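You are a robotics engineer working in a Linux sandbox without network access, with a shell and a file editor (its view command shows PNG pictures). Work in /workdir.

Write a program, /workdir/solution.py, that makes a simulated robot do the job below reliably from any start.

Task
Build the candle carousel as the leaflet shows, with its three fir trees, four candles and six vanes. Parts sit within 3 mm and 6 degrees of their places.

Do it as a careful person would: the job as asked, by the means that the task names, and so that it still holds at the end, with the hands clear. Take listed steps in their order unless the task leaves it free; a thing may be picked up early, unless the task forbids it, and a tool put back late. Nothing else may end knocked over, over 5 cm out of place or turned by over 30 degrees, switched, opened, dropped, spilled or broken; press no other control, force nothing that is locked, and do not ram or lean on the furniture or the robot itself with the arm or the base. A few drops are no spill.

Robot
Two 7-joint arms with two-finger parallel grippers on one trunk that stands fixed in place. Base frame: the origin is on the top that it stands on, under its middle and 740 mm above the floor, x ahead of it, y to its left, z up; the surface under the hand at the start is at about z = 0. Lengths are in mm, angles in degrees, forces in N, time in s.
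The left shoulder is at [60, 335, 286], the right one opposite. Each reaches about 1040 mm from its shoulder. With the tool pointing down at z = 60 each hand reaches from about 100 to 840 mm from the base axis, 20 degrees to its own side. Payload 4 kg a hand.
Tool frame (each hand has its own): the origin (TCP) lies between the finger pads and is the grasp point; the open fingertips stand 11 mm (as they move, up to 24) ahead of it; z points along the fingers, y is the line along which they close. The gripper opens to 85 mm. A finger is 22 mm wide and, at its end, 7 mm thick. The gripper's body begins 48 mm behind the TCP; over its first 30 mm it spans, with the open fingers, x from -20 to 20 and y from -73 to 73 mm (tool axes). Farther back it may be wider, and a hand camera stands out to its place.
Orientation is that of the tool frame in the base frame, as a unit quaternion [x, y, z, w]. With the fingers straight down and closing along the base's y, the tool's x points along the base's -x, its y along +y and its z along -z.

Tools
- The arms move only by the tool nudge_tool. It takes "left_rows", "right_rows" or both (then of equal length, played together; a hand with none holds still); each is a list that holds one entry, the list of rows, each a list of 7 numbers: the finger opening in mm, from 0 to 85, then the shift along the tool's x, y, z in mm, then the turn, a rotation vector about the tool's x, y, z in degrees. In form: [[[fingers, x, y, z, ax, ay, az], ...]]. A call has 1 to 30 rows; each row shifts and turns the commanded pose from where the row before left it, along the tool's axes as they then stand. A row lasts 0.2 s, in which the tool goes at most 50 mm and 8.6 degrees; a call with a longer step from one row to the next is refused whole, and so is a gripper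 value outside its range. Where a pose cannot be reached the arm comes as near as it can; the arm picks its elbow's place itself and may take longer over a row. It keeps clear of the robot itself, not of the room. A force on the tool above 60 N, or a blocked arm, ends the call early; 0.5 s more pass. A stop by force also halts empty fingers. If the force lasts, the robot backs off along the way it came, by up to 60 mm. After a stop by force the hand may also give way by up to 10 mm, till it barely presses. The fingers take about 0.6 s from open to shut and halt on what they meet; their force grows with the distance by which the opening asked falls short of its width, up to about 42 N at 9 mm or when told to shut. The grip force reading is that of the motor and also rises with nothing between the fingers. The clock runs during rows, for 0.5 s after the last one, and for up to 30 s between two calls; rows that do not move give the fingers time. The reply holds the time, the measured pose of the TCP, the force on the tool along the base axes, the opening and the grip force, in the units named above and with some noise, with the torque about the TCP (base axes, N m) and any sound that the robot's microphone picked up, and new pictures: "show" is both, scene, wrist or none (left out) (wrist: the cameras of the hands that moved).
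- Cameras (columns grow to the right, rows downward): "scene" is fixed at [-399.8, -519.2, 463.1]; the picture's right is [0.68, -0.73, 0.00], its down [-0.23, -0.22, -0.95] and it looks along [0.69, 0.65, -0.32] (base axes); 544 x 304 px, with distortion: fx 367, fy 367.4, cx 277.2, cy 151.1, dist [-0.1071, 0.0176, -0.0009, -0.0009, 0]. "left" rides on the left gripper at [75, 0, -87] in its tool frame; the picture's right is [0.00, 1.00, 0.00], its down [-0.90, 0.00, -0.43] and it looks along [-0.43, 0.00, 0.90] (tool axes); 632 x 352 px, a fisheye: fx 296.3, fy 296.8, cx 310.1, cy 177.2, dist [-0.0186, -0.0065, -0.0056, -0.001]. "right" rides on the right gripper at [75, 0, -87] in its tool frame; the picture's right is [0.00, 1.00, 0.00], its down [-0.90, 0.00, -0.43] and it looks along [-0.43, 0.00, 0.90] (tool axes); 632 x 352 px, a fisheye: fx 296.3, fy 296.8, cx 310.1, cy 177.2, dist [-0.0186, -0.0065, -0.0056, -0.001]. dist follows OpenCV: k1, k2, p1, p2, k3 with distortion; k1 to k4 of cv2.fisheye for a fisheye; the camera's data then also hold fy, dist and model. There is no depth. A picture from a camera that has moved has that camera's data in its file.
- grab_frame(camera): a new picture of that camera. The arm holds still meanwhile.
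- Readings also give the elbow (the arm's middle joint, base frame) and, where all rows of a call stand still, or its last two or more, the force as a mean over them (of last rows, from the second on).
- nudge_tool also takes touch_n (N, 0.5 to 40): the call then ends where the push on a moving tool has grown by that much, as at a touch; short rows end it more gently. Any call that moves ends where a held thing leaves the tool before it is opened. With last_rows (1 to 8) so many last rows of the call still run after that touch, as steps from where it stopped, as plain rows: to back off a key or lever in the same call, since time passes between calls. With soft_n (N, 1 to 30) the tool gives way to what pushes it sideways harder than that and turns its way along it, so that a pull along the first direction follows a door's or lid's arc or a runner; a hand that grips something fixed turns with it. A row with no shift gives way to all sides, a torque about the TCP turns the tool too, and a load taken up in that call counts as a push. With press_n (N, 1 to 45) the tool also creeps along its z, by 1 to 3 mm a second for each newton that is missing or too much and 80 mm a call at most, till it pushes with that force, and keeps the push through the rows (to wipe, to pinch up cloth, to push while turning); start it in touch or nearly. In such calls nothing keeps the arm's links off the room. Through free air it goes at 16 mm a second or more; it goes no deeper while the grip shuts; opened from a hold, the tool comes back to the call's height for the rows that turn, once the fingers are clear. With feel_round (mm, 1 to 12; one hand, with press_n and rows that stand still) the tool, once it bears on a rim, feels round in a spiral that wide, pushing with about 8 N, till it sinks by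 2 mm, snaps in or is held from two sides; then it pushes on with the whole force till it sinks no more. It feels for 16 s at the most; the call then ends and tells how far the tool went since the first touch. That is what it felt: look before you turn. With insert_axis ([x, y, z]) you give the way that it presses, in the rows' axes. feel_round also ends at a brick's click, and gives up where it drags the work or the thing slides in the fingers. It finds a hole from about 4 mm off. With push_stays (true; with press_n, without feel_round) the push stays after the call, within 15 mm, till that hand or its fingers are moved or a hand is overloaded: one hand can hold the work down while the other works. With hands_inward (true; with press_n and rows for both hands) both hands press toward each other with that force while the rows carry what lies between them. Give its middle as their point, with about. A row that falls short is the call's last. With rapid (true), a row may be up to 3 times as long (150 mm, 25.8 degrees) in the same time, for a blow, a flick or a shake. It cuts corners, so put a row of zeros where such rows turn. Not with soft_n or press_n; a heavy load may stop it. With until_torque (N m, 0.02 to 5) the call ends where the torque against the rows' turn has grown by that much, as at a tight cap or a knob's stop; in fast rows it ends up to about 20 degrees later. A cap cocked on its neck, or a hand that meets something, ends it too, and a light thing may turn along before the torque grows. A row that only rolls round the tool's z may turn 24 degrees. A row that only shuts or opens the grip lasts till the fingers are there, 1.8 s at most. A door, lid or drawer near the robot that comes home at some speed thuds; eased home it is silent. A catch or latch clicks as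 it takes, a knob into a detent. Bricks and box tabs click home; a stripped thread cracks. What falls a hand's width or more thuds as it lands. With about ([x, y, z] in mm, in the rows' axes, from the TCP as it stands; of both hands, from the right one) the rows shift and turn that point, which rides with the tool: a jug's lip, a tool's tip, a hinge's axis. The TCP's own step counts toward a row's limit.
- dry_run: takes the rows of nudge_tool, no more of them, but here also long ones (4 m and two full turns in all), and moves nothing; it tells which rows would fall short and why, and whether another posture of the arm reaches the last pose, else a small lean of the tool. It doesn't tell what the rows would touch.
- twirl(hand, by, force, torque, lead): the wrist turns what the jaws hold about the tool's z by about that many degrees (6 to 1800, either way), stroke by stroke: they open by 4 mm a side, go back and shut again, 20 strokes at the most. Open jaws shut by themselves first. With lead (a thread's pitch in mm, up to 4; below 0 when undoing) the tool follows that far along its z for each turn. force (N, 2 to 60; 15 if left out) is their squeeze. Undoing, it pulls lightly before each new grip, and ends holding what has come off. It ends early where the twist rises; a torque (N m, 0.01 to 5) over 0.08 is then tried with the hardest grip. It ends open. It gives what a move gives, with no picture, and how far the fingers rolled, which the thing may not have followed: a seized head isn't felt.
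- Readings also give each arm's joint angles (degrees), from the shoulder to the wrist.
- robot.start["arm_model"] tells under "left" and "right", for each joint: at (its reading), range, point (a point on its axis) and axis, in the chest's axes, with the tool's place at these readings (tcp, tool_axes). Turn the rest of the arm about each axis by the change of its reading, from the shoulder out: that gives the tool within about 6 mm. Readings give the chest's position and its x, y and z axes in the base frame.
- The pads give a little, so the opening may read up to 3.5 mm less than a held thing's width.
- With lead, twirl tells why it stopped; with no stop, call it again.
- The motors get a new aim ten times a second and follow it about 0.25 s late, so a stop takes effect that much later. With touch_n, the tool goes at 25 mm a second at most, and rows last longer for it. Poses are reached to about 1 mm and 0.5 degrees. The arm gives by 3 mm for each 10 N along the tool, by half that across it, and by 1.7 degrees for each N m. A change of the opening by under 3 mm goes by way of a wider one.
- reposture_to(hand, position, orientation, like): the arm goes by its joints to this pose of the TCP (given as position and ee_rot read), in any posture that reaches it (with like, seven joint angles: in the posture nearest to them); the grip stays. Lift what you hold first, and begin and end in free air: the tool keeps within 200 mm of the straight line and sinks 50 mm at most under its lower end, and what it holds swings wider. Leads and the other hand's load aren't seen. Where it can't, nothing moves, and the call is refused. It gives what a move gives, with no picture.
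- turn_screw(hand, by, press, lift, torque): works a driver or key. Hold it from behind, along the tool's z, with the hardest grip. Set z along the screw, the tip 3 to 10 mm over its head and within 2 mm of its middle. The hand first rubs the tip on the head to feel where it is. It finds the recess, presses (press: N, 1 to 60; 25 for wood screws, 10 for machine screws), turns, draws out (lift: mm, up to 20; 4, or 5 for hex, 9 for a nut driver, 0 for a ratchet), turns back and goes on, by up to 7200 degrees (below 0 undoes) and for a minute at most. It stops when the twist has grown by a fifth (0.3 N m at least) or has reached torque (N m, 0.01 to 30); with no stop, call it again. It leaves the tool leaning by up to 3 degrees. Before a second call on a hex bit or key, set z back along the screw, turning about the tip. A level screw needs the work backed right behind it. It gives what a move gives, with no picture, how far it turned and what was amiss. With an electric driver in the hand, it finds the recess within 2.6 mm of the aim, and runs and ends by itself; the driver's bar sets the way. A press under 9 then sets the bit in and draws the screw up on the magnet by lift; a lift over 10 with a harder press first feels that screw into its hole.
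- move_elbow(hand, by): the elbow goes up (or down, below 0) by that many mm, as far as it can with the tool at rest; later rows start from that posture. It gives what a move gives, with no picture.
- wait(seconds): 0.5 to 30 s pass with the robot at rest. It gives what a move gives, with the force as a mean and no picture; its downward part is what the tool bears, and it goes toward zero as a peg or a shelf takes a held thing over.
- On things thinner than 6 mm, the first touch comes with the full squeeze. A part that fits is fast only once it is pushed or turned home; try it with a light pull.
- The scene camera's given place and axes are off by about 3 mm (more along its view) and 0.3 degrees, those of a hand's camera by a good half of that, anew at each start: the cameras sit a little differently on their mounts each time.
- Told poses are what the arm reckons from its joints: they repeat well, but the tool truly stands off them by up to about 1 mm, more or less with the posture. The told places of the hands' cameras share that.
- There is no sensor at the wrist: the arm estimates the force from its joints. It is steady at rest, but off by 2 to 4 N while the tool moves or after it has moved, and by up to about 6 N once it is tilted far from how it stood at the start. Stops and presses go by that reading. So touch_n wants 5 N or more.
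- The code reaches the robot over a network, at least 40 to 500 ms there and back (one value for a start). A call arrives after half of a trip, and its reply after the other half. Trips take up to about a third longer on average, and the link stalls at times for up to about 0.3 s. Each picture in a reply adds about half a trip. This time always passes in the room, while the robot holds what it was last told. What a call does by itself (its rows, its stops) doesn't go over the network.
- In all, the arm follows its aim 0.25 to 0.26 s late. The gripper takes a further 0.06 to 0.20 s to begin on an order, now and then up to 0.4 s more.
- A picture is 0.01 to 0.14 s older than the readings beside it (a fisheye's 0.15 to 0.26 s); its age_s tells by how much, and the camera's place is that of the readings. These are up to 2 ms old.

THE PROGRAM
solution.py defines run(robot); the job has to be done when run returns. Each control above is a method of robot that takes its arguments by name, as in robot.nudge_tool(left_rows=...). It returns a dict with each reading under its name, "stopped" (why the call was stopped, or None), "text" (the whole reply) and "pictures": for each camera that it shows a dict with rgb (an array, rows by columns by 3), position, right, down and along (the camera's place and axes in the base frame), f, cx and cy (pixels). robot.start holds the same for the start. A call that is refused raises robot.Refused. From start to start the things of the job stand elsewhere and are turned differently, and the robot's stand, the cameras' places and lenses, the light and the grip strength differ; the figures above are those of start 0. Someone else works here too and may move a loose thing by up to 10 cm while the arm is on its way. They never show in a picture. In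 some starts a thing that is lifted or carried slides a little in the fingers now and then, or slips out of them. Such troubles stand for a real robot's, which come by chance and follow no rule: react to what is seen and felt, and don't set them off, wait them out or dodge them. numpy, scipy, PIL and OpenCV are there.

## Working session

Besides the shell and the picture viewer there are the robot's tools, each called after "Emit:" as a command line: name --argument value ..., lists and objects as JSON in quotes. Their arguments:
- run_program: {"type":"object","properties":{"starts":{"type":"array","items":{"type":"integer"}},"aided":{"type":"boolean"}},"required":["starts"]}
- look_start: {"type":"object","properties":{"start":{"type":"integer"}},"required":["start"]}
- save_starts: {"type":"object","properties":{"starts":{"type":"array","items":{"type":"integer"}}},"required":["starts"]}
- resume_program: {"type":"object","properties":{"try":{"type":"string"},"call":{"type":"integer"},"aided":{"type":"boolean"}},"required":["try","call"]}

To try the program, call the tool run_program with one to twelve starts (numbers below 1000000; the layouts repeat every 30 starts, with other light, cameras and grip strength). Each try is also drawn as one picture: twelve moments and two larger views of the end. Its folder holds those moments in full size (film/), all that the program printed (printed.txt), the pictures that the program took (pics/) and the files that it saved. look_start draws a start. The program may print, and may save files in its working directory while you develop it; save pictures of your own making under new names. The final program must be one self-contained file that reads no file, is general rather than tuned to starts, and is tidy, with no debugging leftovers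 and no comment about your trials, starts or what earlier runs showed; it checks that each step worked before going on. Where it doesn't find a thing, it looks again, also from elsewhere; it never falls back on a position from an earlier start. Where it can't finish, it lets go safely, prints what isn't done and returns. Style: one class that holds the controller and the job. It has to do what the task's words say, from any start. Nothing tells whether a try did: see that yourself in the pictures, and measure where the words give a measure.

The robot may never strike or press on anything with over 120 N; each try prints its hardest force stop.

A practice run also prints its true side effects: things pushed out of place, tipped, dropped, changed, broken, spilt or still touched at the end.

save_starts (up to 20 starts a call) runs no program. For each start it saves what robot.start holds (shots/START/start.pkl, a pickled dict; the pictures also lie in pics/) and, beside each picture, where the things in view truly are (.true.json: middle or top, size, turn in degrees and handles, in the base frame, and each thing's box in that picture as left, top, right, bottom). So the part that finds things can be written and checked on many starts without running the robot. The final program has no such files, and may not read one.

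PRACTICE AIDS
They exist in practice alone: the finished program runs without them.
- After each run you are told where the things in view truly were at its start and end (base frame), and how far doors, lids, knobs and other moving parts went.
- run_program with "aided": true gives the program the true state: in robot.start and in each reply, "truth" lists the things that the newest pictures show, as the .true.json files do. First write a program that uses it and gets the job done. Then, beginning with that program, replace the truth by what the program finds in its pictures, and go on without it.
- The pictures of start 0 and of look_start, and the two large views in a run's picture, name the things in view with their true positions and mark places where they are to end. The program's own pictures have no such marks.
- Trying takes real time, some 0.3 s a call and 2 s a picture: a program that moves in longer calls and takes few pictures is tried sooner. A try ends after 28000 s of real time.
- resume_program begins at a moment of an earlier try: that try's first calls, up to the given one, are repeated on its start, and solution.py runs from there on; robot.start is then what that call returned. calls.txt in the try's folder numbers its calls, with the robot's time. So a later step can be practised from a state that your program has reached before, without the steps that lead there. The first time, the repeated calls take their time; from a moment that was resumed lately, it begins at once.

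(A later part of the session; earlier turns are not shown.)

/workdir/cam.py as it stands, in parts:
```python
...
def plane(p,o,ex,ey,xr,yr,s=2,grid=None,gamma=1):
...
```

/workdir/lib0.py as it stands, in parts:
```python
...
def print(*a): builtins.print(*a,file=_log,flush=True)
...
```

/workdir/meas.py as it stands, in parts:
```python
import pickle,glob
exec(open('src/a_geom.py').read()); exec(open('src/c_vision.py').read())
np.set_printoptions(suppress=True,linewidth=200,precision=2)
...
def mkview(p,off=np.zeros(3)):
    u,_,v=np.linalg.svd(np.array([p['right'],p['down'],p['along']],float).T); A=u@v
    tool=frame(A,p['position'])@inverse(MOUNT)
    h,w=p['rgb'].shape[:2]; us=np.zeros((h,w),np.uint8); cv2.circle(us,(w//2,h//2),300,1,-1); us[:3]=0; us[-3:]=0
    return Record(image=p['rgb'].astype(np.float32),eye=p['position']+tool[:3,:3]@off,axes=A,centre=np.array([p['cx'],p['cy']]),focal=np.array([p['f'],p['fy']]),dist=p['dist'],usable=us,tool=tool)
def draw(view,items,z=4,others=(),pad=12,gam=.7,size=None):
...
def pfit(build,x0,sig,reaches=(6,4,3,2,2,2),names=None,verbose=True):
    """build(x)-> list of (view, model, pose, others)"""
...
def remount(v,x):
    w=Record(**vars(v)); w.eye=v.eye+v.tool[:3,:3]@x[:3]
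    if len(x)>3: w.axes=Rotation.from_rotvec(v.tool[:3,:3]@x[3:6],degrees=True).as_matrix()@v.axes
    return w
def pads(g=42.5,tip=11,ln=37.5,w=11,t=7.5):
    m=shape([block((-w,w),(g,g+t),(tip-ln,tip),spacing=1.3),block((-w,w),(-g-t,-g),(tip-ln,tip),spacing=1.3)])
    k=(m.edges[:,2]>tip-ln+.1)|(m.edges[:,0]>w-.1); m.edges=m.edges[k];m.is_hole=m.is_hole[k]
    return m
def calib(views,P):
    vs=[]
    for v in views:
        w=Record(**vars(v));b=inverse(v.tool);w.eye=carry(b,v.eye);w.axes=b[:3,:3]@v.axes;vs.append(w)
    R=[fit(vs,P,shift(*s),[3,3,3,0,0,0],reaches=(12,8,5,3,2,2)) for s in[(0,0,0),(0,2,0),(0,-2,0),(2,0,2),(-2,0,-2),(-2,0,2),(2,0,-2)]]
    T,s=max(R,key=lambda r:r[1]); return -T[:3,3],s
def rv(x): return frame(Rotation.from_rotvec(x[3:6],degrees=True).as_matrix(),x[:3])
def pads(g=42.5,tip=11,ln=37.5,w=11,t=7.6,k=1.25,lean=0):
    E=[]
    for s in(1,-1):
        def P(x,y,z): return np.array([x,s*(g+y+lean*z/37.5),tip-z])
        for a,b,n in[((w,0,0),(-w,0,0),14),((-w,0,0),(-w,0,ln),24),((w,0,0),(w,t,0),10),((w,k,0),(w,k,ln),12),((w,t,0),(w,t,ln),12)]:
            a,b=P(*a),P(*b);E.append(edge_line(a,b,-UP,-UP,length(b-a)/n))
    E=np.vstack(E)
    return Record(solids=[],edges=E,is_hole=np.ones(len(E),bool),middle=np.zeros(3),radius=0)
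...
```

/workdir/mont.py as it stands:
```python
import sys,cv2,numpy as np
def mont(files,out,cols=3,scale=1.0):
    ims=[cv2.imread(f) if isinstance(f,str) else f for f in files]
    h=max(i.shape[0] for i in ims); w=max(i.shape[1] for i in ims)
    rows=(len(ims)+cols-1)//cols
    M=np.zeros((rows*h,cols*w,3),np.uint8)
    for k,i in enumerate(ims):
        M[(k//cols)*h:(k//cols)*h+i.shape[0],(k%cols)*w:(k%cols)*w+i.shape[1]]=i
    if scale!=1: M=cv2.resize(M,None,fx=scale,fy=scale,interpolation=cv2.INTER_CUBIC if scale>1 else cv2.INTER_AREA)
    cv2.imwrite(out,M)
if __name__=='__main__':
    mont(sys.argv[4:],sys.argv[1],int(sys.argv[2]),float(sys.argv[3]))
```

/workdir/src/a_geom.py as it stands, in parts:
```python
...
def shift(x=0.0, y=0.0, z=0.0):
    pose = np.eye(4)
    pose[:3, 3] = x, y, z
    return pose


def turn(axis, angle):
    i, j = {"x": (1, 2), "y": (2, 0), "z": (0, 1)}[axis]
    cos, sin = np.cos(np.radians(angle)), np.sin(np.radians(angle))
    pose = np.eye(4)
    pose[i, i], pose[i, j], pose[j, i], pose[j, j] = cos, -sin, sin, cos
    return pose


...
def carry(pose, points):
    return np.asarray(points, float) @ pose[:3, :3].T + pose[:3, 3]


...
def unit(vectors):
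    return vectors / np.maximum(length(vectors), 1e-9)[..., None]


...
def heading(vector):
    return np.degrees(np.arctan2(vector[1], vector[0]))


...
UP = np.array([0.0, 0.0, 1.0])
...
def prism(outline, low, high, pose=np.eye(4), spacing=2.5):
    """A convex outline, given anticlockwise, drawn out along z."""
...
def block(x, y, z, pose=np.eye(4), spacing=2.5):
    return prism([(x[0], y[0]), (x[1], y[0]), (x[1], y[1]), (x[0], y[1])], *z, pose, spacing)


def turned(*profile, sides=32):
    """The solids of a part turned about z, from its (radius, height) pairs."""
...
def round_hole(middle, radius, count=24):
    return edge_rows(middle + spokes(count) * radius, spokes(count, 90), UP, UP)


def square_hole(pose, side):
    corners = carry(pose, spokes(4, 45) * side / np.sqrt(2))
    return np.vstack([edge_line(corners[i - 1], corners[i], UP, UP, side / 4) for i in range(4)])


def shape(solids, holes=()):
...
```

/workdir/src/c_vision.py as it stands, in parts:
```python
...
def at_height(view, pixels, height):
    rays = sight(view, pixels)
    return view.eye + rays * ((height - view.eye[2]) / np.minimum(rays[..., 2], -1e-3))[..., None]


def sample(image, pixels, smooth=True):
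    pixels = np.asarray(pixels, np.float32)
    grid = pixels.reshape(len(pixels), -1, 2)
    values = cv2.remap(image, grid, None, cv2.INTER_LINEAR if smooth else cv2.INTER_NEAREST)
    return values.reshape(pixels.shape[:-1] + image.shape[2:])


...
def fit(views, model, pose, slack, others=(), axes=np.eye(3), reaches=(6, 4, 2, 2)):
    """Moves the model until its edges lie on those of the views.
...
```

View /workdir/v/b.png

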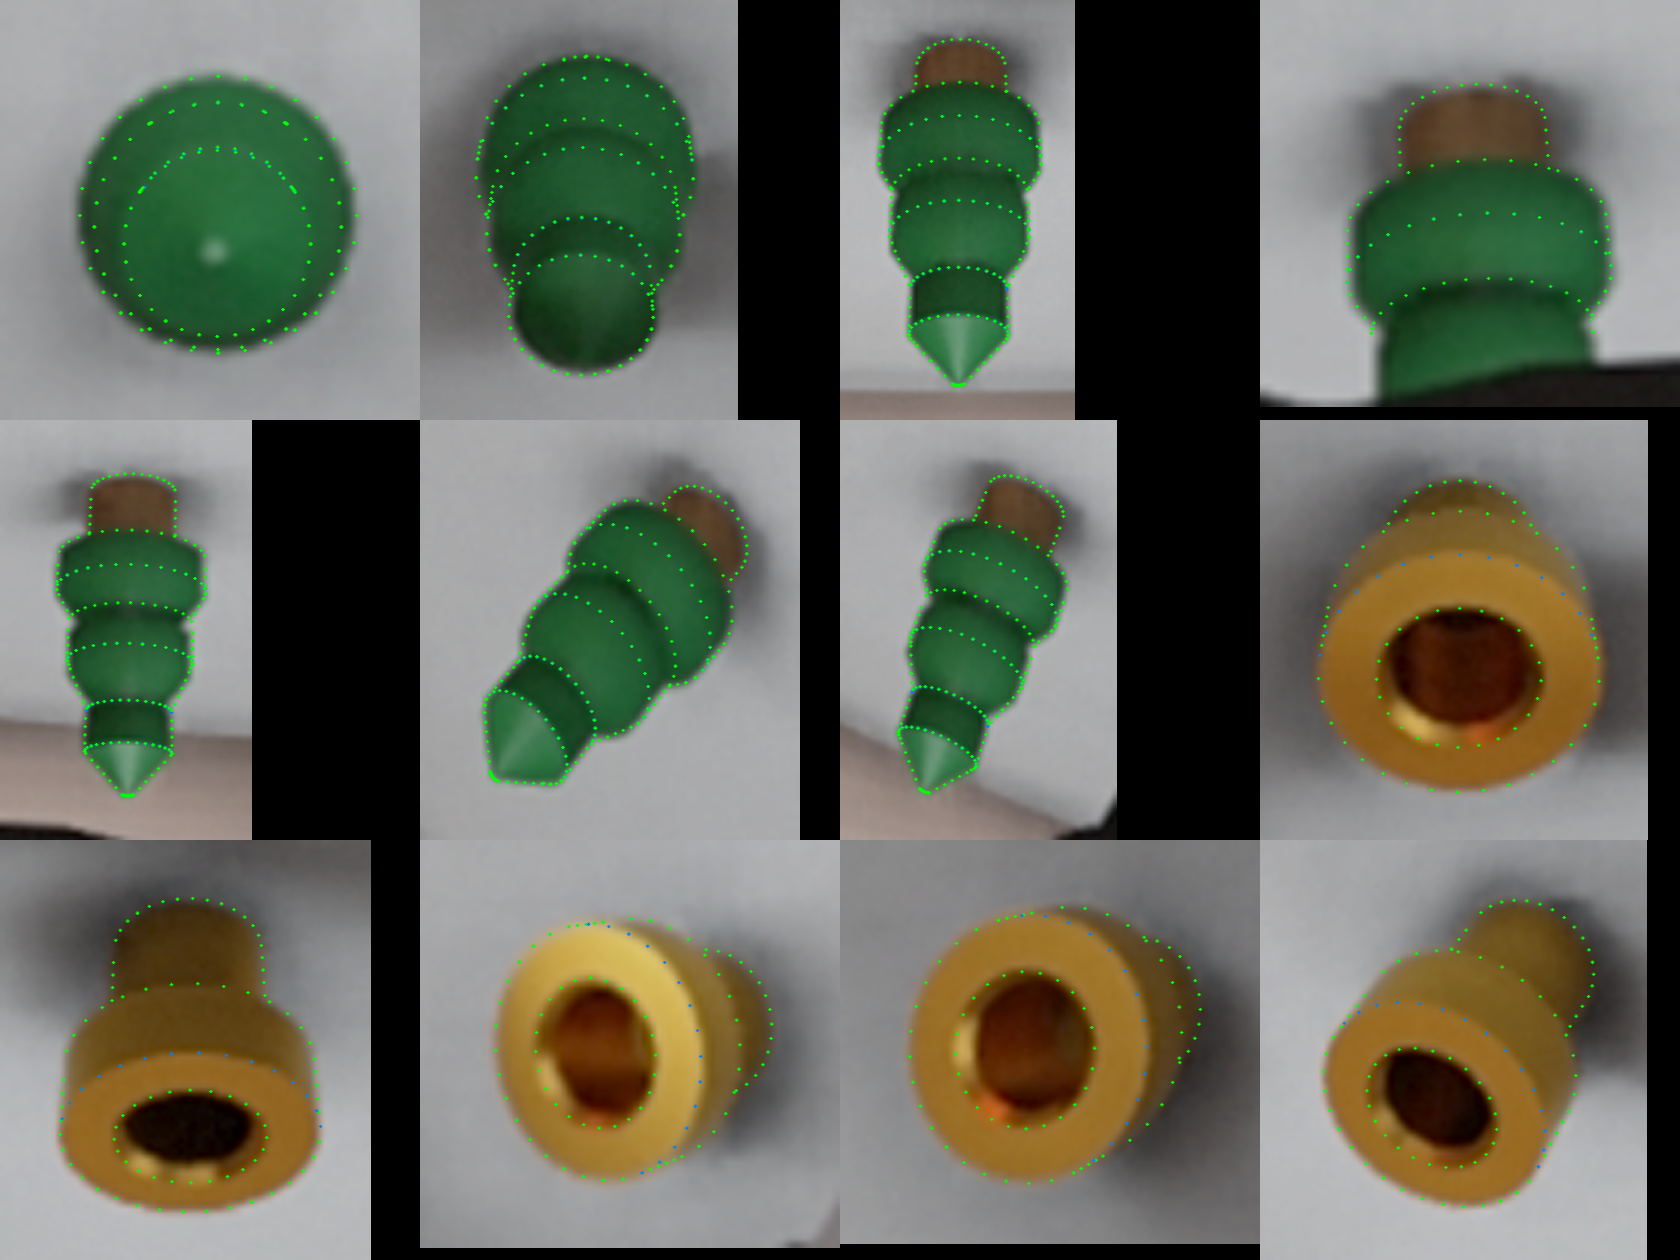

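```bash
cd /workdir && cat > t3.py <<'EOF'
exec(open('meas.py').read())
from mont import mont
S=pickle.load(open('runs/004_start4/shots.pkl','rb'))
V=[mkview(p) for p in S]
for v in V: cv2.fillPoly(v.usable,[np.array([[60,352],[110,270],[170,210],[225,210],[235,260],[215,352]]),np.array([[570,352],[520,270],[450,210],[395,210],[390,260],[410,352]])],0); v.usable[335:]=0
W=[remount(v,np.array([-.07,1.96,-3.29,.15,-.16,-.16])) for v in V]
def ca(a): return shape(turned((a[0],0),(a[0],a[1]),(a[2],a[3]),(1,a[3]),(1,77),sides=24))
def rk(a): return shape([block((-a[0],a[0]),(-a[1],a[1]),(0,a[2]),spacing=5)])
def build(x):
    T=shift(x[0],x[1])@turn('z',x[2]);r=rk(x[3:6]);c=ca(x[6:10]); I=[(r,T)]+[(c,T@shift(k,0,8)) for k in(-75,-25,25,75)]
    return [(W[i],m,P,[o for o in I if o[1] is not P]) for i in(10,11,12,2,13) for m,P in I]
x=pfit(build,[249.5,-195,-91,95,20,24,7,64,3,70],[2]*10,reaches=(10,8,6,4,3,2,2),names='x y yaw l w h r z1 r2 z2')
B=build(x);ims=[draw(B[i][0],[(m,T) for _,m,T,_ in B[i:i+5]],size=560,others=[(m,T) for _,m,T,_ in B[i:i+5]]) for i in range(0,20,5)]
def hub(a): return shape(turned((a[0],0),(a[0],a[1]),(a[2],a[1]),(a[2],a[3]),sides=48),[square_hole(turn('z',60*i)@shift(a[4],0,a[1]),a[5]) for i in range(6)]+[round_hole(UP*a[3],a[6])])
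def vr(a): return shape([block((-a[0],a[0]),(-a[1],a[1]),(0,a[2]),spacing=5)],[square_hole(shift(i*a[3],j*a[4],a[2]),a[5]) for i in(-1,0,1) for j in(-1,1)])
def col(a): return shape(turned((a[0],0),(a[0],a[1]),(a[2],a[1]),(a[2],a[3]),(a[4],a[5]),(a[4],a[6]),(a[2],a[7]),(a[2],a[8]),(a[0],a[8]),(a[0],110)),[round_hole(UP*110,a[9])])
P=at_height(V[25],[[205,100],[282,113],[262,247]],25);print(P)
c=(P[0]+P[2])/2;yaw=heading(P[2]-P[1])
def build(x):
    U=[remount(v,x[:6]) for v in V];h=hub(x[9:16]);r=vr(x[19:25]);k=col(x[27:])
    return [(U[i],h,shift(x[6],x[7])@turn('z',x[8]),()) for i in(21,22,24,25,28)]+[(U[i],r,shift(x[16],x[17])@turn('z',x[18]),()) for i in(17,20,25,28)]+[(U[i],k,shift(x[25],x[26]),()) for i in(17,18,21,22,25,28)]
x=pfit(build,[.95,.63,.15,0,0,0,587,381,-91,39,22,11,42,28.5,7.6,3.3,c[0],c[1],yaw,90,35,25,70,20,8,506,493,16,8,10,35,13,50,60,75,102,5],[.5,.5,.5,.2,.2,.2]+[2]*31,reaches=(10,8,6,4,3,2,2),names='cx cy cz rx ry rz hx hy hyaw R top br btop hr hs bore rx ry ryaw l w h px py s kx ky fr fz sr z1 br z2 z3 z4 z5 bore')
ims+=[draw(v,[(m,T)],size=560,gam=.5) for v,m,T,_ in np.array(build(x),object)[[0,1,7,8,9,11,12,14]]]
mont(ims,'v/b.png',4,.8)
EOF
python3 t3.py
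```

```text
Traceback (most recent call last):
  File "/workdir/t3.py", line 12, in <module>
    x=pfit(build,[249.5,-195,-91,95,20,24,7,64,3,70],[2]*10,reaches=(10,8,6,4,3,2,2),names='x y yaw l w h r z1 r2 z2')
  File "<string>", line 29, in pfit
  File "<string>", line 77, in find_edges
  File "<string>", line 77, in <genexpr>
  File "<string>", line 33, in sample
ValueError: cannot reshape array of size 0 into shape (0,newaxis,2)
```

View /workdir/v/b.png

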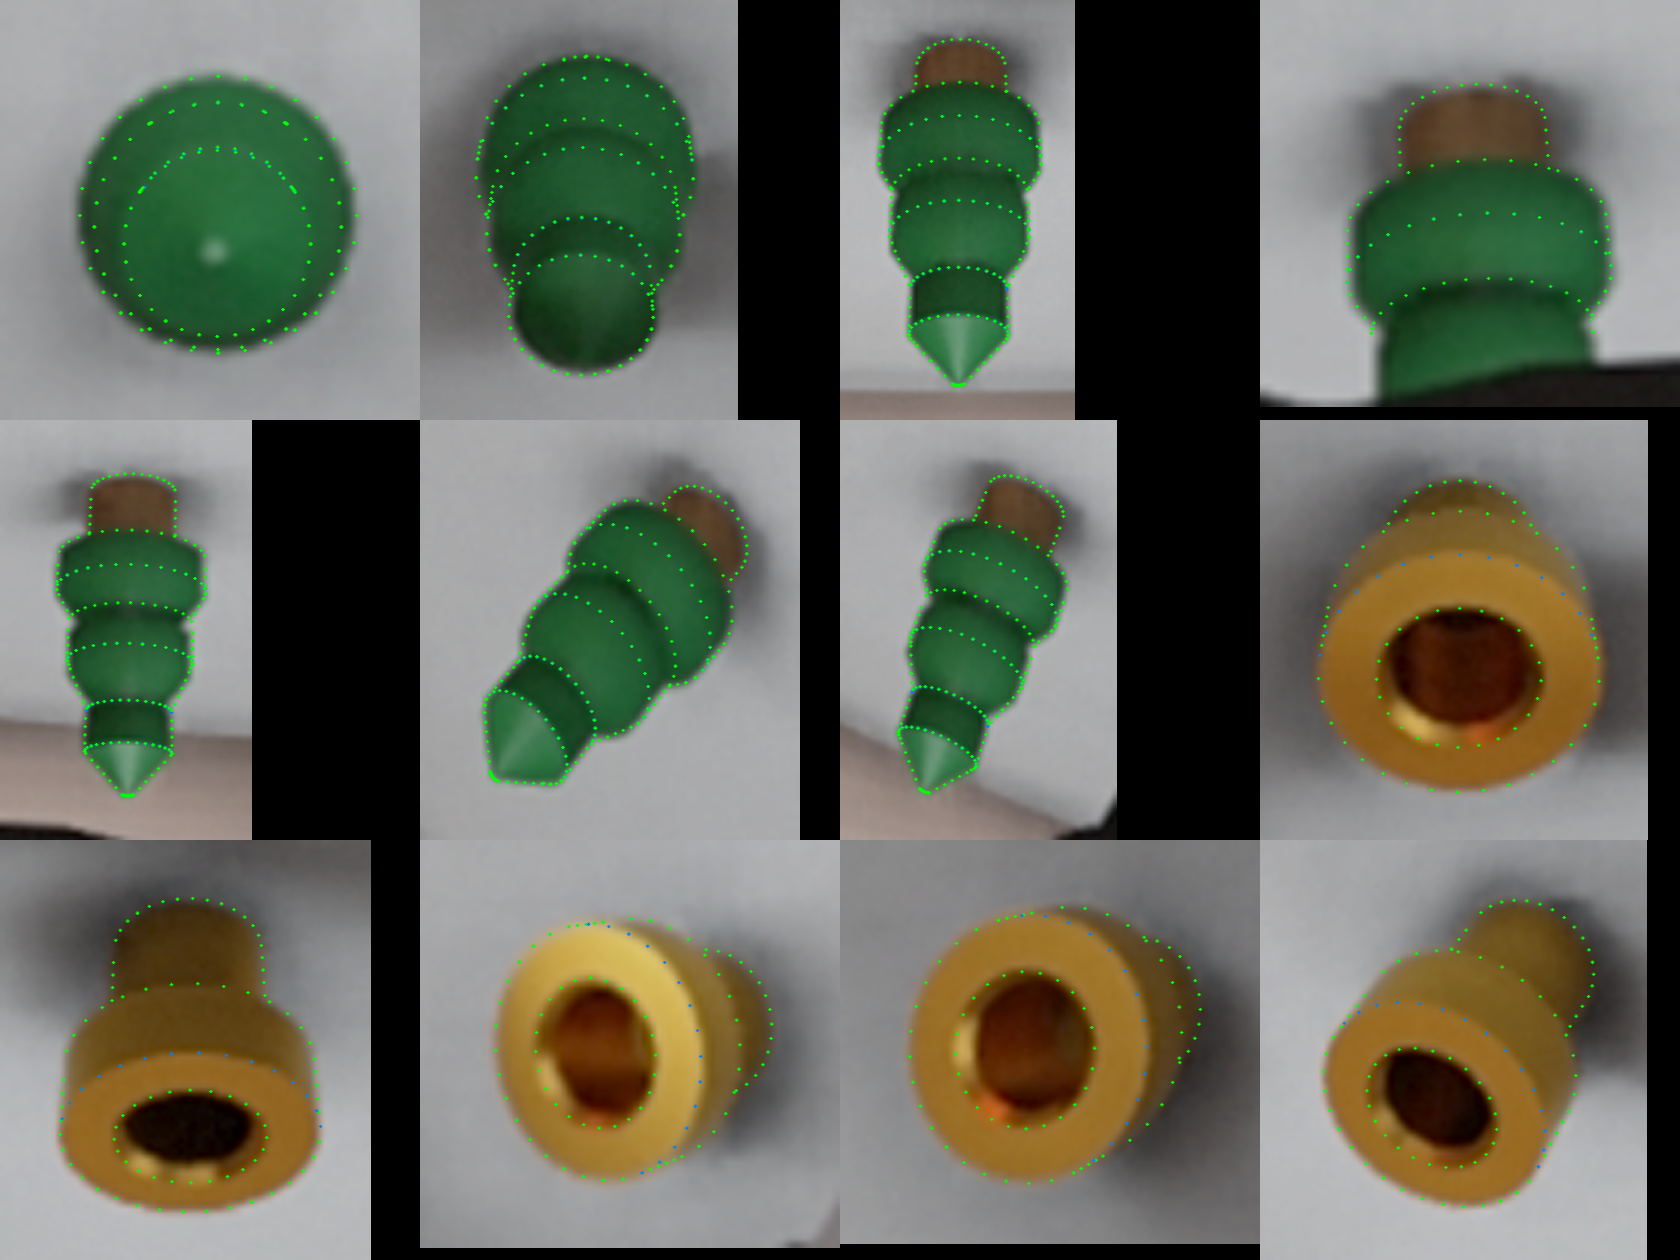

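```bash
cd /workdir && python3 - <<'EOF'
s=open('src/c_vision.py').read()
s=s.replace("""    pixels = np.asarray(pixels, np.float32)
    grid""","""    pixels = np.asarray(pixels, np.float32)
    if not len(pixels):
        return np.zeros(pixels.shape[:-1] + image.shape[2:], image.dtype)
    grid""")
open('src/c_vision.py','w').write(s)
EOF
python3 t3.py
```

```text
median 0.352 inl 0.77
x=249.24 y=-194.87 yaw=-90.86 l=98.08 w=21.99 h=25.41 r=6.85 z1=65.54 r2=0.94 z2=76.55
[[304.78 326.49  25.  ]
 [320.9  407.73  25.  ]
 [475.72 380.34  25.  ]]
median 0.296 inl 0.87
cx=1.21 cy=1.31 cz=-0.47 rx=-0.02 ry=-0.20 rz=0.09 hx=585.43 hy=381.81 hyaw=-90.52 R=38.73 top=22.10 br=9.05 btop=42.37 hr=27.96 hs=8.21 bore=3.29 rx=399.44 ry=346.08 ryaw=-10.82 l=87.68 w=37.77 h=29.49 px=72.33 py=32.95 s=9.43 kx=505.23 ky=493.52 fr=15.72 fz=-1.18 sr=9.51 z1=34.98 br=10.77 z2=49.93 z3=60.17 z4=75.42 z5=101.01 bore=5.30
```

View /workdir/v/b.png

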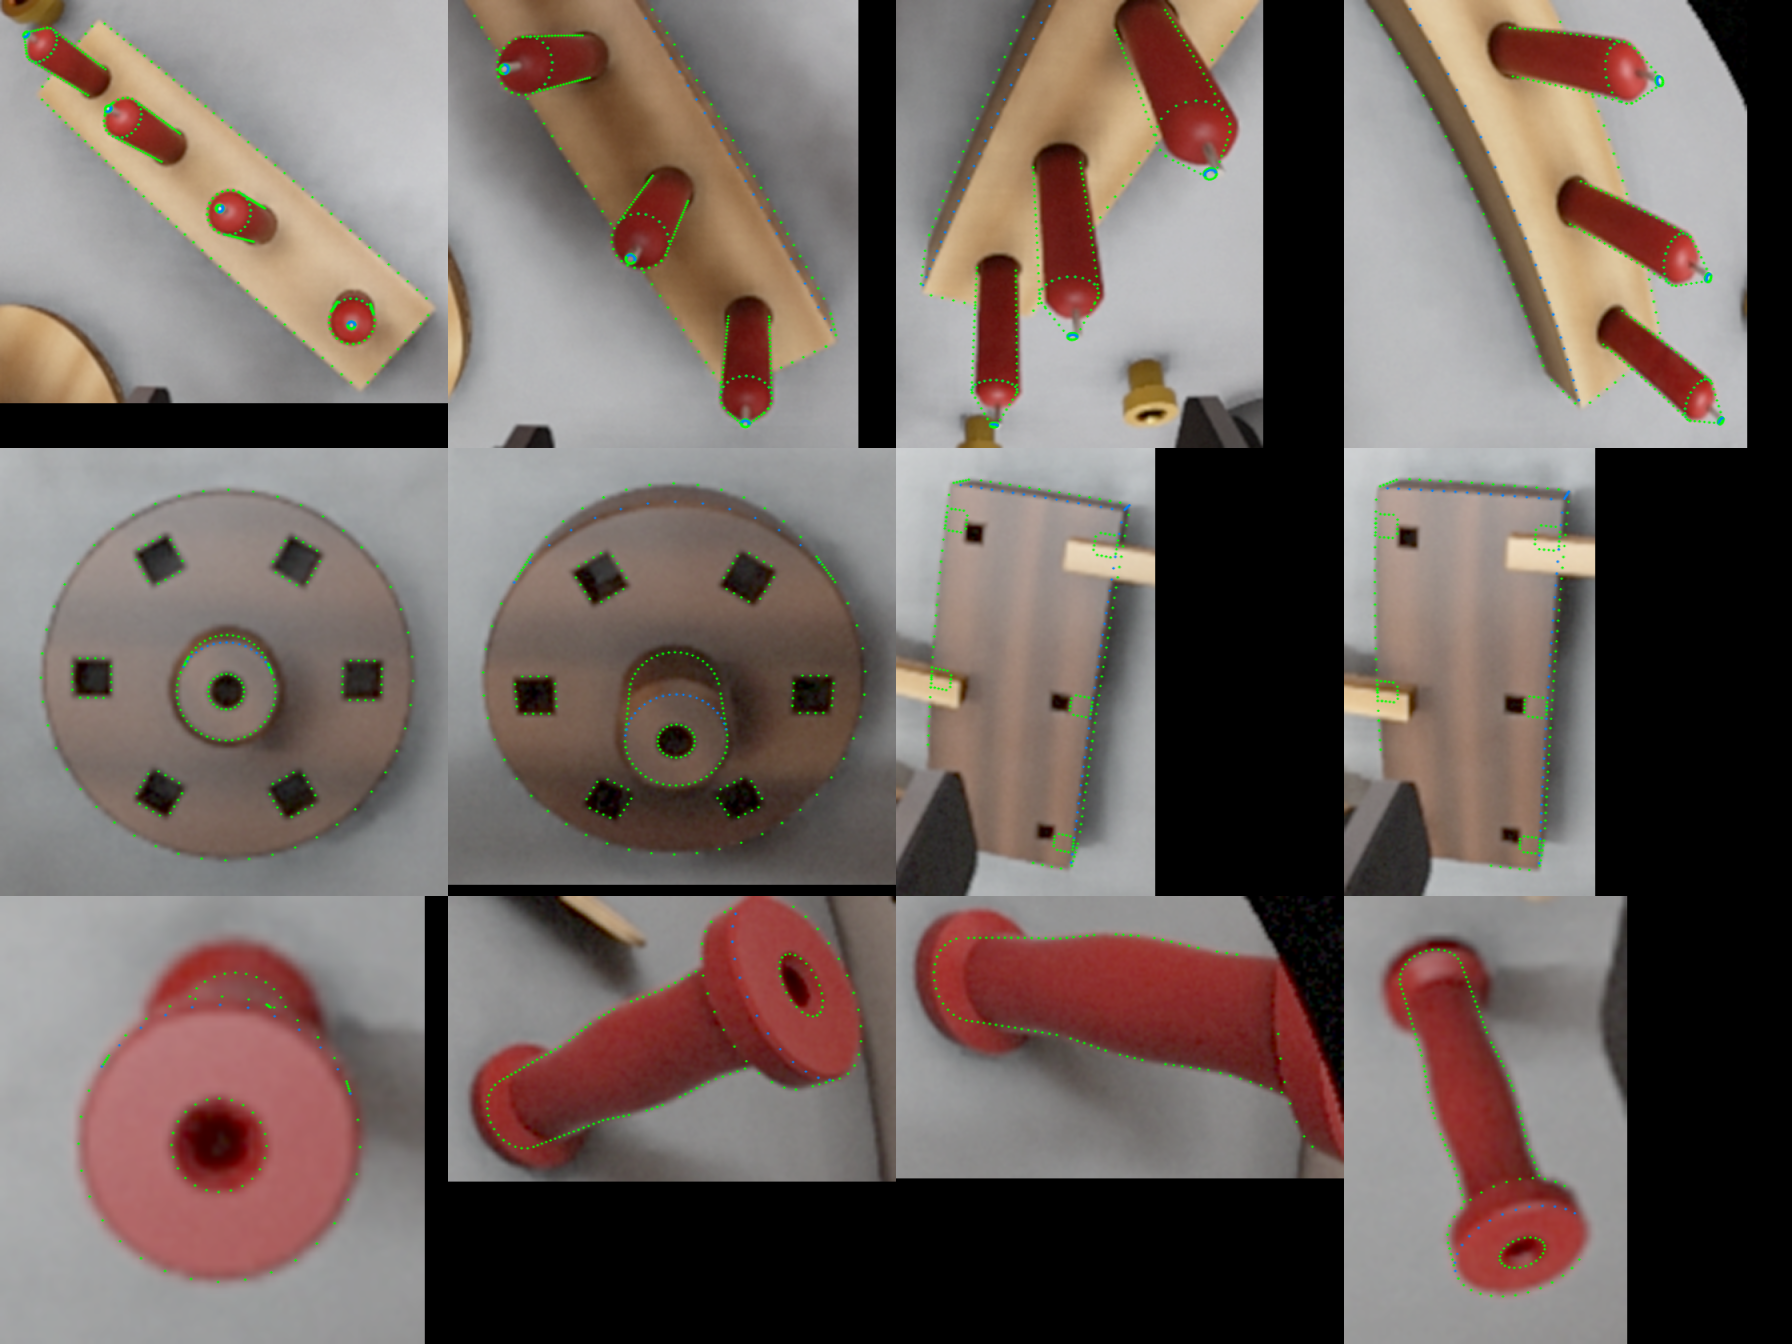

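```bash
cd /workdir && cat > t1.py <<'EOF'
exec(open('meas.py').read())
from mont import mont
S=pickle.load(open('runs/006_start13/shots.pkl','rb'))
print([(i,p['name'],p['hand']) for i,p in enumerate(S)])
mont([p['rgb'][60:330,140:490,::-1] for p in S],'v/a.png',6,.9)
EOF
python3 t1.py
```

```text
[(0, 'vane', 'left'), (1, 'vane', 'left'), (2, 'vane', 'left'), (3, 'vane', 'left'), (4, 'vane', 'left'), (5, 'vane', 'left'), (6, 'vane', 'left'), (7, 'vane', 'left'), (8, 'vane', 'left'), (9, 'column_pre', 'left'), (10, 'column_held', 'left'), (11, 'column_side', 'right'), (12, 'column_below', 'right'), (13, 'hub_pre', 'left'), (14, 'hub_held', 'left'), (15, 'hub_side', 'right'), (16, 'hub_below', 'right'), (17, 'turntable_pre', 'right'), (18, 'turntable_held', 'right'), (19, 'turntable_side', 'left'), (20, 'turntable_below', 'left'), (21, 'tree_pre', 'right'), (22, 'tree_held', 'right'), (23, 'tree_side', 'left'), (24, 'tree_below', 'left'), (25, 'socket_pre', 'right'), (26, 'socket_held', 'right'), (27, 'socket_side', 'left'), (28, 'socket_below', 'left'), (29, 'candle_pre', 'right'), (30, 'candle_held', 'right'), (31, 'candle_side', 'left'), (32, 'candle_below', 'left')]
```

View /workdir/v/a.png

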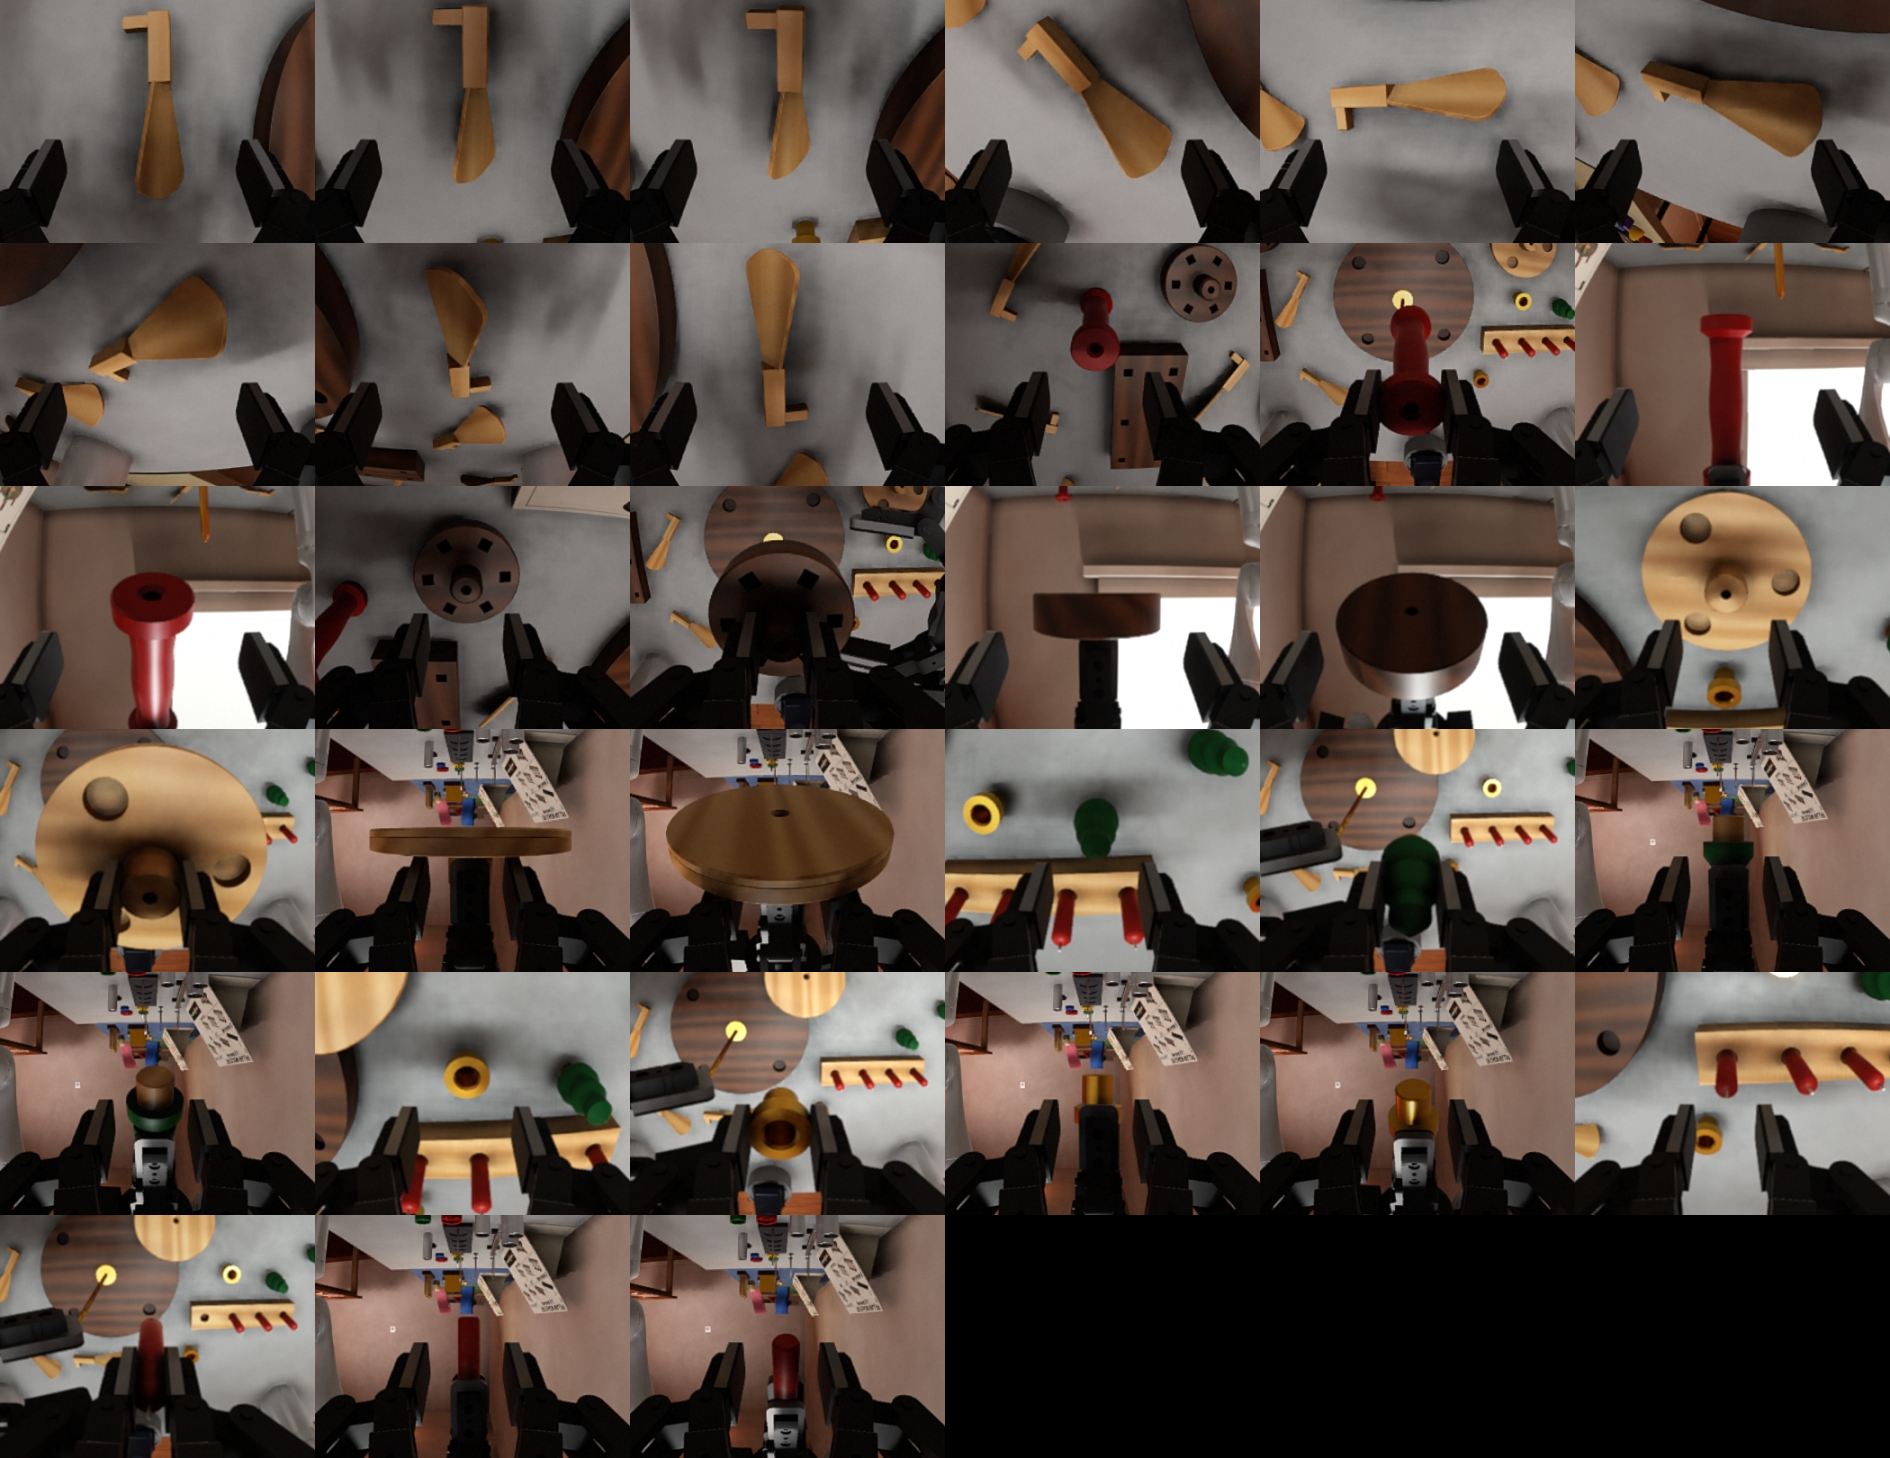

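```bash
cd /workdir && python3 - <<'EOF'
s=open('t3.py').read()
s=s.replace("(a[2],a[1]),(a[2],a[3]),sides=48)","(a[2],a[1]),(a[2],a[3]-2),(a[2]-2,a[3]),sides=48)")
s=s.replace("c[0],c[1],yaw,90,35,25,70,20,8,506,493,16,8,10,35,13,50,60,75,102,5]","399.4,346,-10.8,88,38,30,66,23,8,505.3,493.5,16,8,9.5,30,11,50,60,80,102,5]")
s=s.replace("turned((a[0],0),(a[0],a[1]),(a[2],a[1]),(a[2],a[3]),(a[4],a[5])","turned((a[0],0),(a[0],110-a[8]),(a[2],110-a[8]),(a[2],a[3]),(a[4],a[5])")
s=s.replace("[2]*31,reaches=(10,8,6,4,3,2,2)","[2]*31,reaches=(4,3,2,2)")
s=s.replace("[249.5,-195,-91,95,20,24,7,64,3,70],[2]*10,reaches=(10,8,6,4,3,2,2)","[249.3,-195,-91,98,22,26,7,66,3,70],[2]*10,reaches=(3,2,2)")
open('t3.py','w').write(s)
EOF
python3 t3.py
cat > t4.py <<'EOF'
exec(open('meas.py').read())
from mont import mont
S=pickle.load(open('runs/006_start13/shots.pkl','rb'))
V=[mkview(p) for p in S]
for v in V[:9]: cv2.fillPoly(v.usable,[np.array([[60,352],[110,270],[170,210],[225,210],[235,260],[215,352]]),np.array([[570,352],[520,270],[450,210],[395,210],[390,260],[410,352]])],0); v.usable[335:]=0
# frame: origin = peg axis at bar centre; x to blade; z up (peg along -z)
def vane(a):
    x0,x1,bw,bh,pw,pz,tw,th,b0,w0,b1,w1,b2,w2,b3,w3=a
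    return shape([block((x0,x1),(-bw,bw),(-bh,bh)),block((-pw,pw),(-pw,pw),(pz,-bh)),prism([(b0,-w0),(b1,-w1),(b2,-w2),(b3,-w3),(b3,w3),(b2,w2),(b1,w1),(b0,w0)],-th,th,turn('x',tw))])
a0=[-6,32,6,6,3.5,-20,36,1.5,32,7,92,20,100,18,104,10]
best=None
for tw in(36,-36,54,-54):
  for roll in (90,-90):
    a0[6]=tw;m=vane(a0)
    T=shift(184,71+49,6)@turn('z',-90)@turn('y',-7)@turn('x',roll)
    W=[remount(v,np.array([.7,1,-3.1])) for v in V[:9]]
    T,s=fit(W,m,T,[4,4,2,3,3,3],reaches=(14,10,6,4,2,2));print(tw,roll,s,T[:3,3])
    if best is None or s>best[0]: best=(s,tw,T)
a0[6]=best[1];T0=best[2]
def build(x):
    m=vane(x[12:]);T=T0@rv(x[6:12]);return [(remount(v,x[:6]),m,T,()) for v in V[:9]]
x=[.7,1,-3.1,0,0,0]+[0]*6+a0
for k in range(2): x=pfit(build,x,[.5,.5,.5,.2,.2,.2]+[3]*22,reaches=(6,4,3,2,2,2)[3*k:],names='cx cy cz rx ry rz x y z a b c x0 x1 bw bh pw pz tw th b0 w0 b1 w1 b2 w2 b3 w3')
print(T0@rv(x[6:12]));m=vane(x[12:]);print(m.corners.min(0),m.corners.max(0),carry(T0@rv(x[6:12]),m.corners)[:,2].round(1))
mont([draw(v,[(m,T)],size=520) for v,m,T,_ in build(x)],'v/a.png',3)
EOF
python3 t4.py
```

```text
median 0.387 inl 0.78
x=249.23 y=-194.95 yaw=-90.82 l=98.21 w=21.98 h=25.39 r=6.83 z1=65.86 r2=3.52 z2=69.68
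[[304.78 326.49  25.  ]
 [320.9  407.73  25.  ]
 [475.72 380.34  25.  ]]
median 0.253 inl 0.9
cx=0.60 cy=1.11 cz=-0.36 rx=0.04 ry=-0.18 rz=0.08 hx=585.89 hy=381.47 hyaw=-90.48 R=38.68 top=22.17 br=10.91 btop=41.97 hr=27.92 hs=8.20 bore=3.32 rx=399.94 ry=345.57 ryaw=-10.88 l=87.68 w=37.85 h=29.23 px=67.92 py=23.77 s=8.92 kx=505.75 ky=493.14 fr=15.68 fz=8.00 sr=9.32 z1=30.59 br=10.72 z2=50.04 z3=59.43 z4=79.32 z5=100.65 bore=5.31
36 90 0.5111452728670254 [187.96 120.82   5.31]
36 -90 0.5591054313099042 [187.88 120.8    5.27]
-36 90 0.3164750957854406 [188.05 120.15   5.28]
-36 -90 0.37183544303797467 [188.05 120.46   5.37]
54 90 0.38170347003154576 [186.67 120.65   3.96]
54 -90 0.41823899371069184 [186.69 120.75   3.78]
-54 90 0.3499234303215927 [188.34 120.8    5.11]
-54 -90 0.37290836653386455 [188.42 120.91   5.35]
median 0.282 inl 0.89
cx=0.35 cy=0.54 cz=-3.33 rx=-0.30 ry=-0.11 rz=0.20 x=0.24 y=-0.70 z=0.36 a=1.94 b=0.37 c=-0.55 x0=-5.86 x1=37.74 bw=5.87 bh=6.13 pw=4.06 pz=-21.18 tw=36.28 th=1.57 b0=32.41 w0=5.31 b1=92.84 w1=20.05 b2=97.84 w2=17.12 b3=104.09 w3=5.06
median 0.277 inl 0.9
cx=0.30 cy=0.39 cz=-3.43 rx=-0.42 ry=-0.08 rz=0.33 x=0.24 y=-0.64 z=0.46 a=1.91 b=0.48 c=-0.63 x0=-5.85 x1=37.78 bw=5.88 bh=6.13 pw=4.06 pz=-21.20 tw=36.26 th=1.57 b0=32.41 w0=5.30 b1=92.88 w1=20.07 b2=97.91 w2=17.07 b3=104.15 w3=4.88
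[[  0.01   0.11   0.99 188.29]
 [ -1.    -0.09   0.02 120.62]
 [  0.1   -0.99   0.11   5.96]
 [  0.     0.     0.     1.  ]]
[ -5.85 -17.12 -21.2 ] [104.15  17.12  13.14] [10.5 14.7  3.1 -1.1 11.9 16.1  4.4  0.3  7.2  8.  -0.1 -0.8  8.9  9.7  1.6  0.9 11.9 28.4 26.7 18.4 11.3  1.8 -0.9  4.1 14.  30.5 28.8 20.5 13.4  3.9  1.2  6.2]
```

View /workdir/v/a.png

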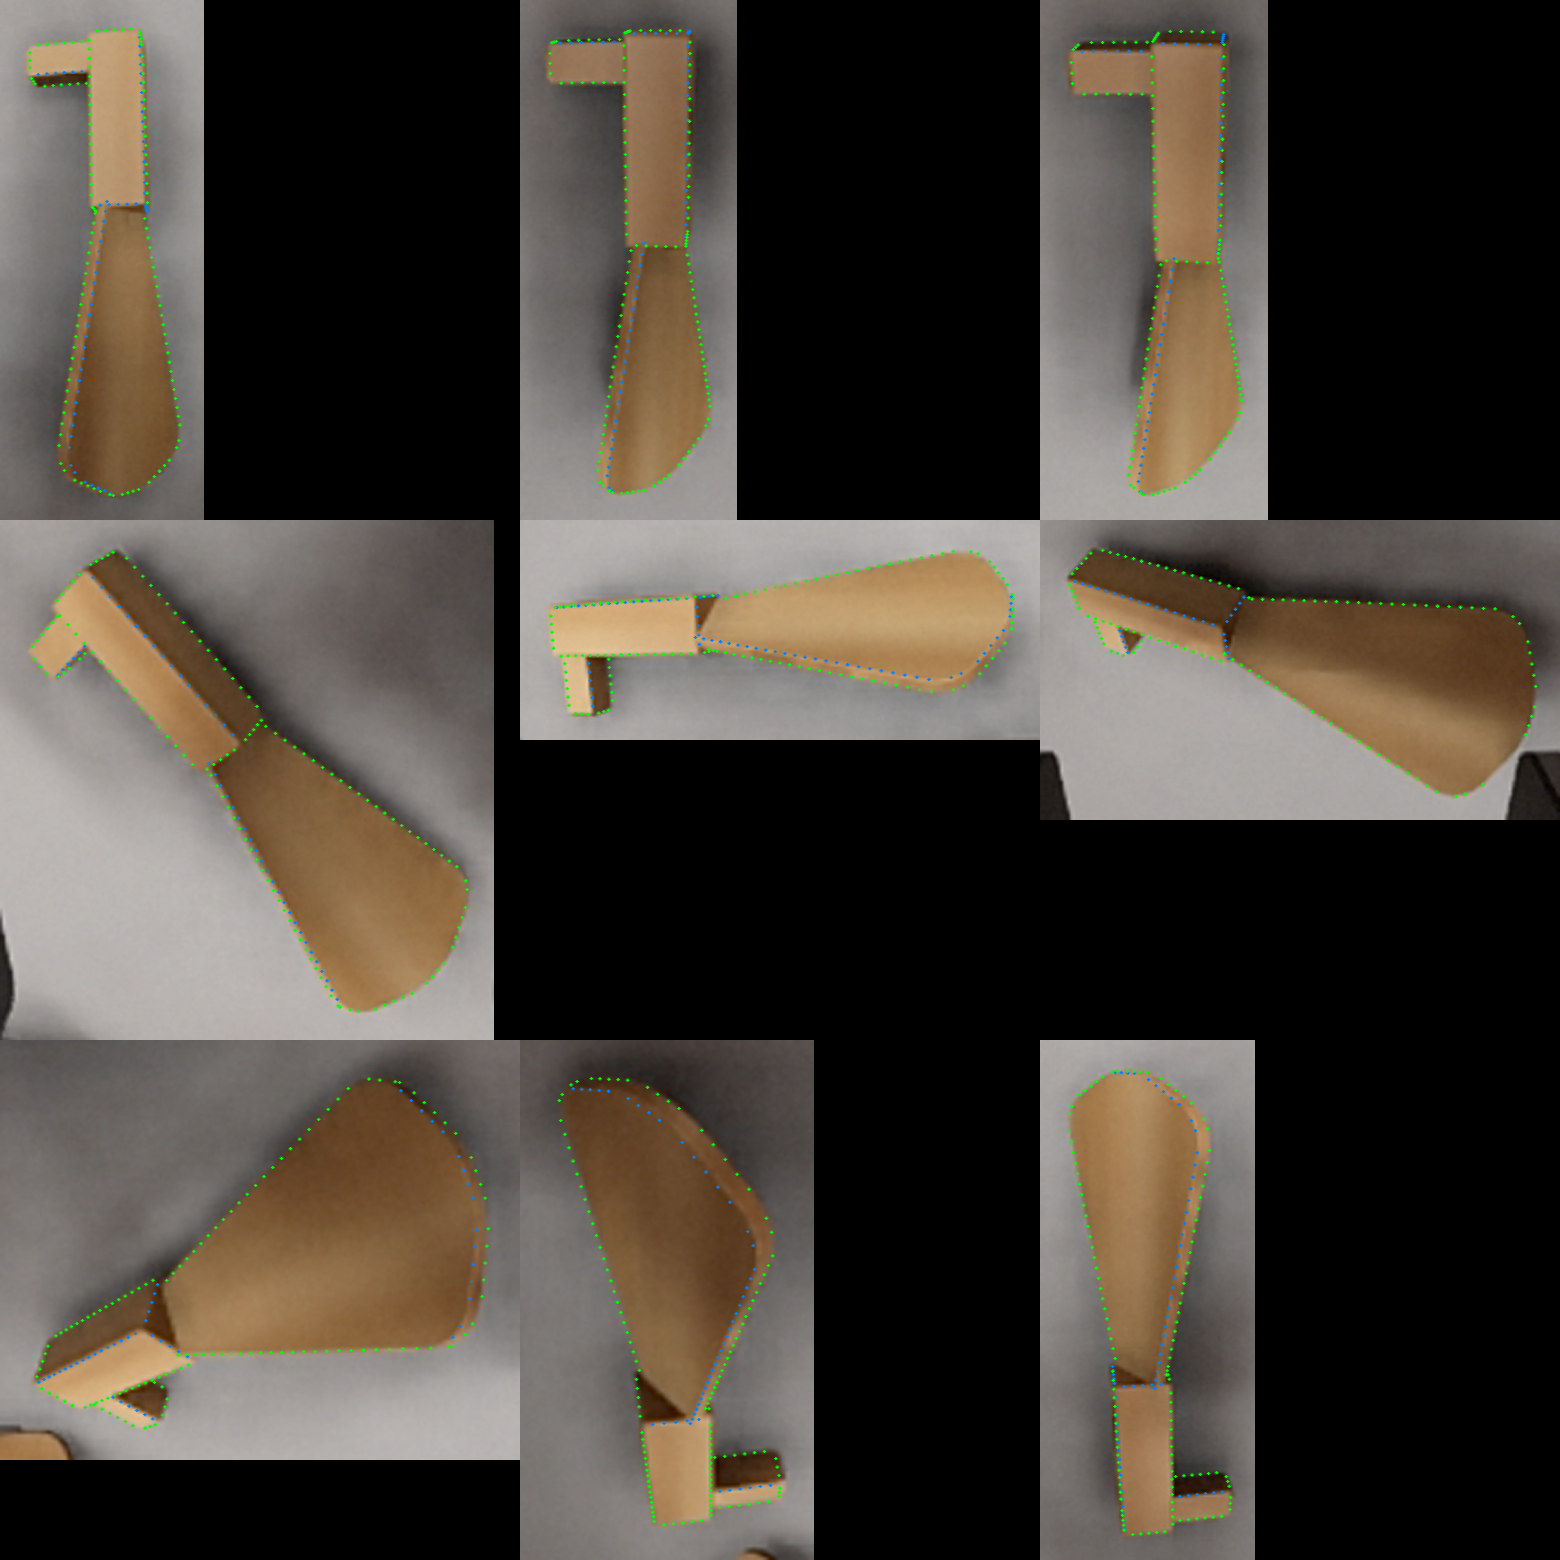

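```bash
cd /workdir && cat > t5.py <<'EOF'
exec(open('meas.py').read())
from mont import mont
S=pickle.load(open('runs/006_start13/shots.pkl','rb'))
from cam import plane
ims=[]
for i,(x,z0,z1) in {23:(20,20,60),27:(20,15,50),31:(20,30,70),11:(20,80,120),19:(20,10,50)}.items():
    p=dict(S[i]);h='right' if p['hand']=='left' else 'left';P,R=p['poses'][h]
    v=mkview(p);o,s=calib([mkview(q) for q in S if q['hand']==p['hand'] and q['gaps'][p['hand']]>84][:6],pads());p['position']=remount(v,o).eye
    d=unit(P-p['position']);ex=unit(np.cross(d,R[:,2]))
    ims.append(plane(p,P,ex,R[:,2],(-x,x),(z0,z1),s=12,grid=5,gamma=.5))
mont(ims,'v/a.png',3)
EOF
python3 t5.py
```

```text
(no output)
```

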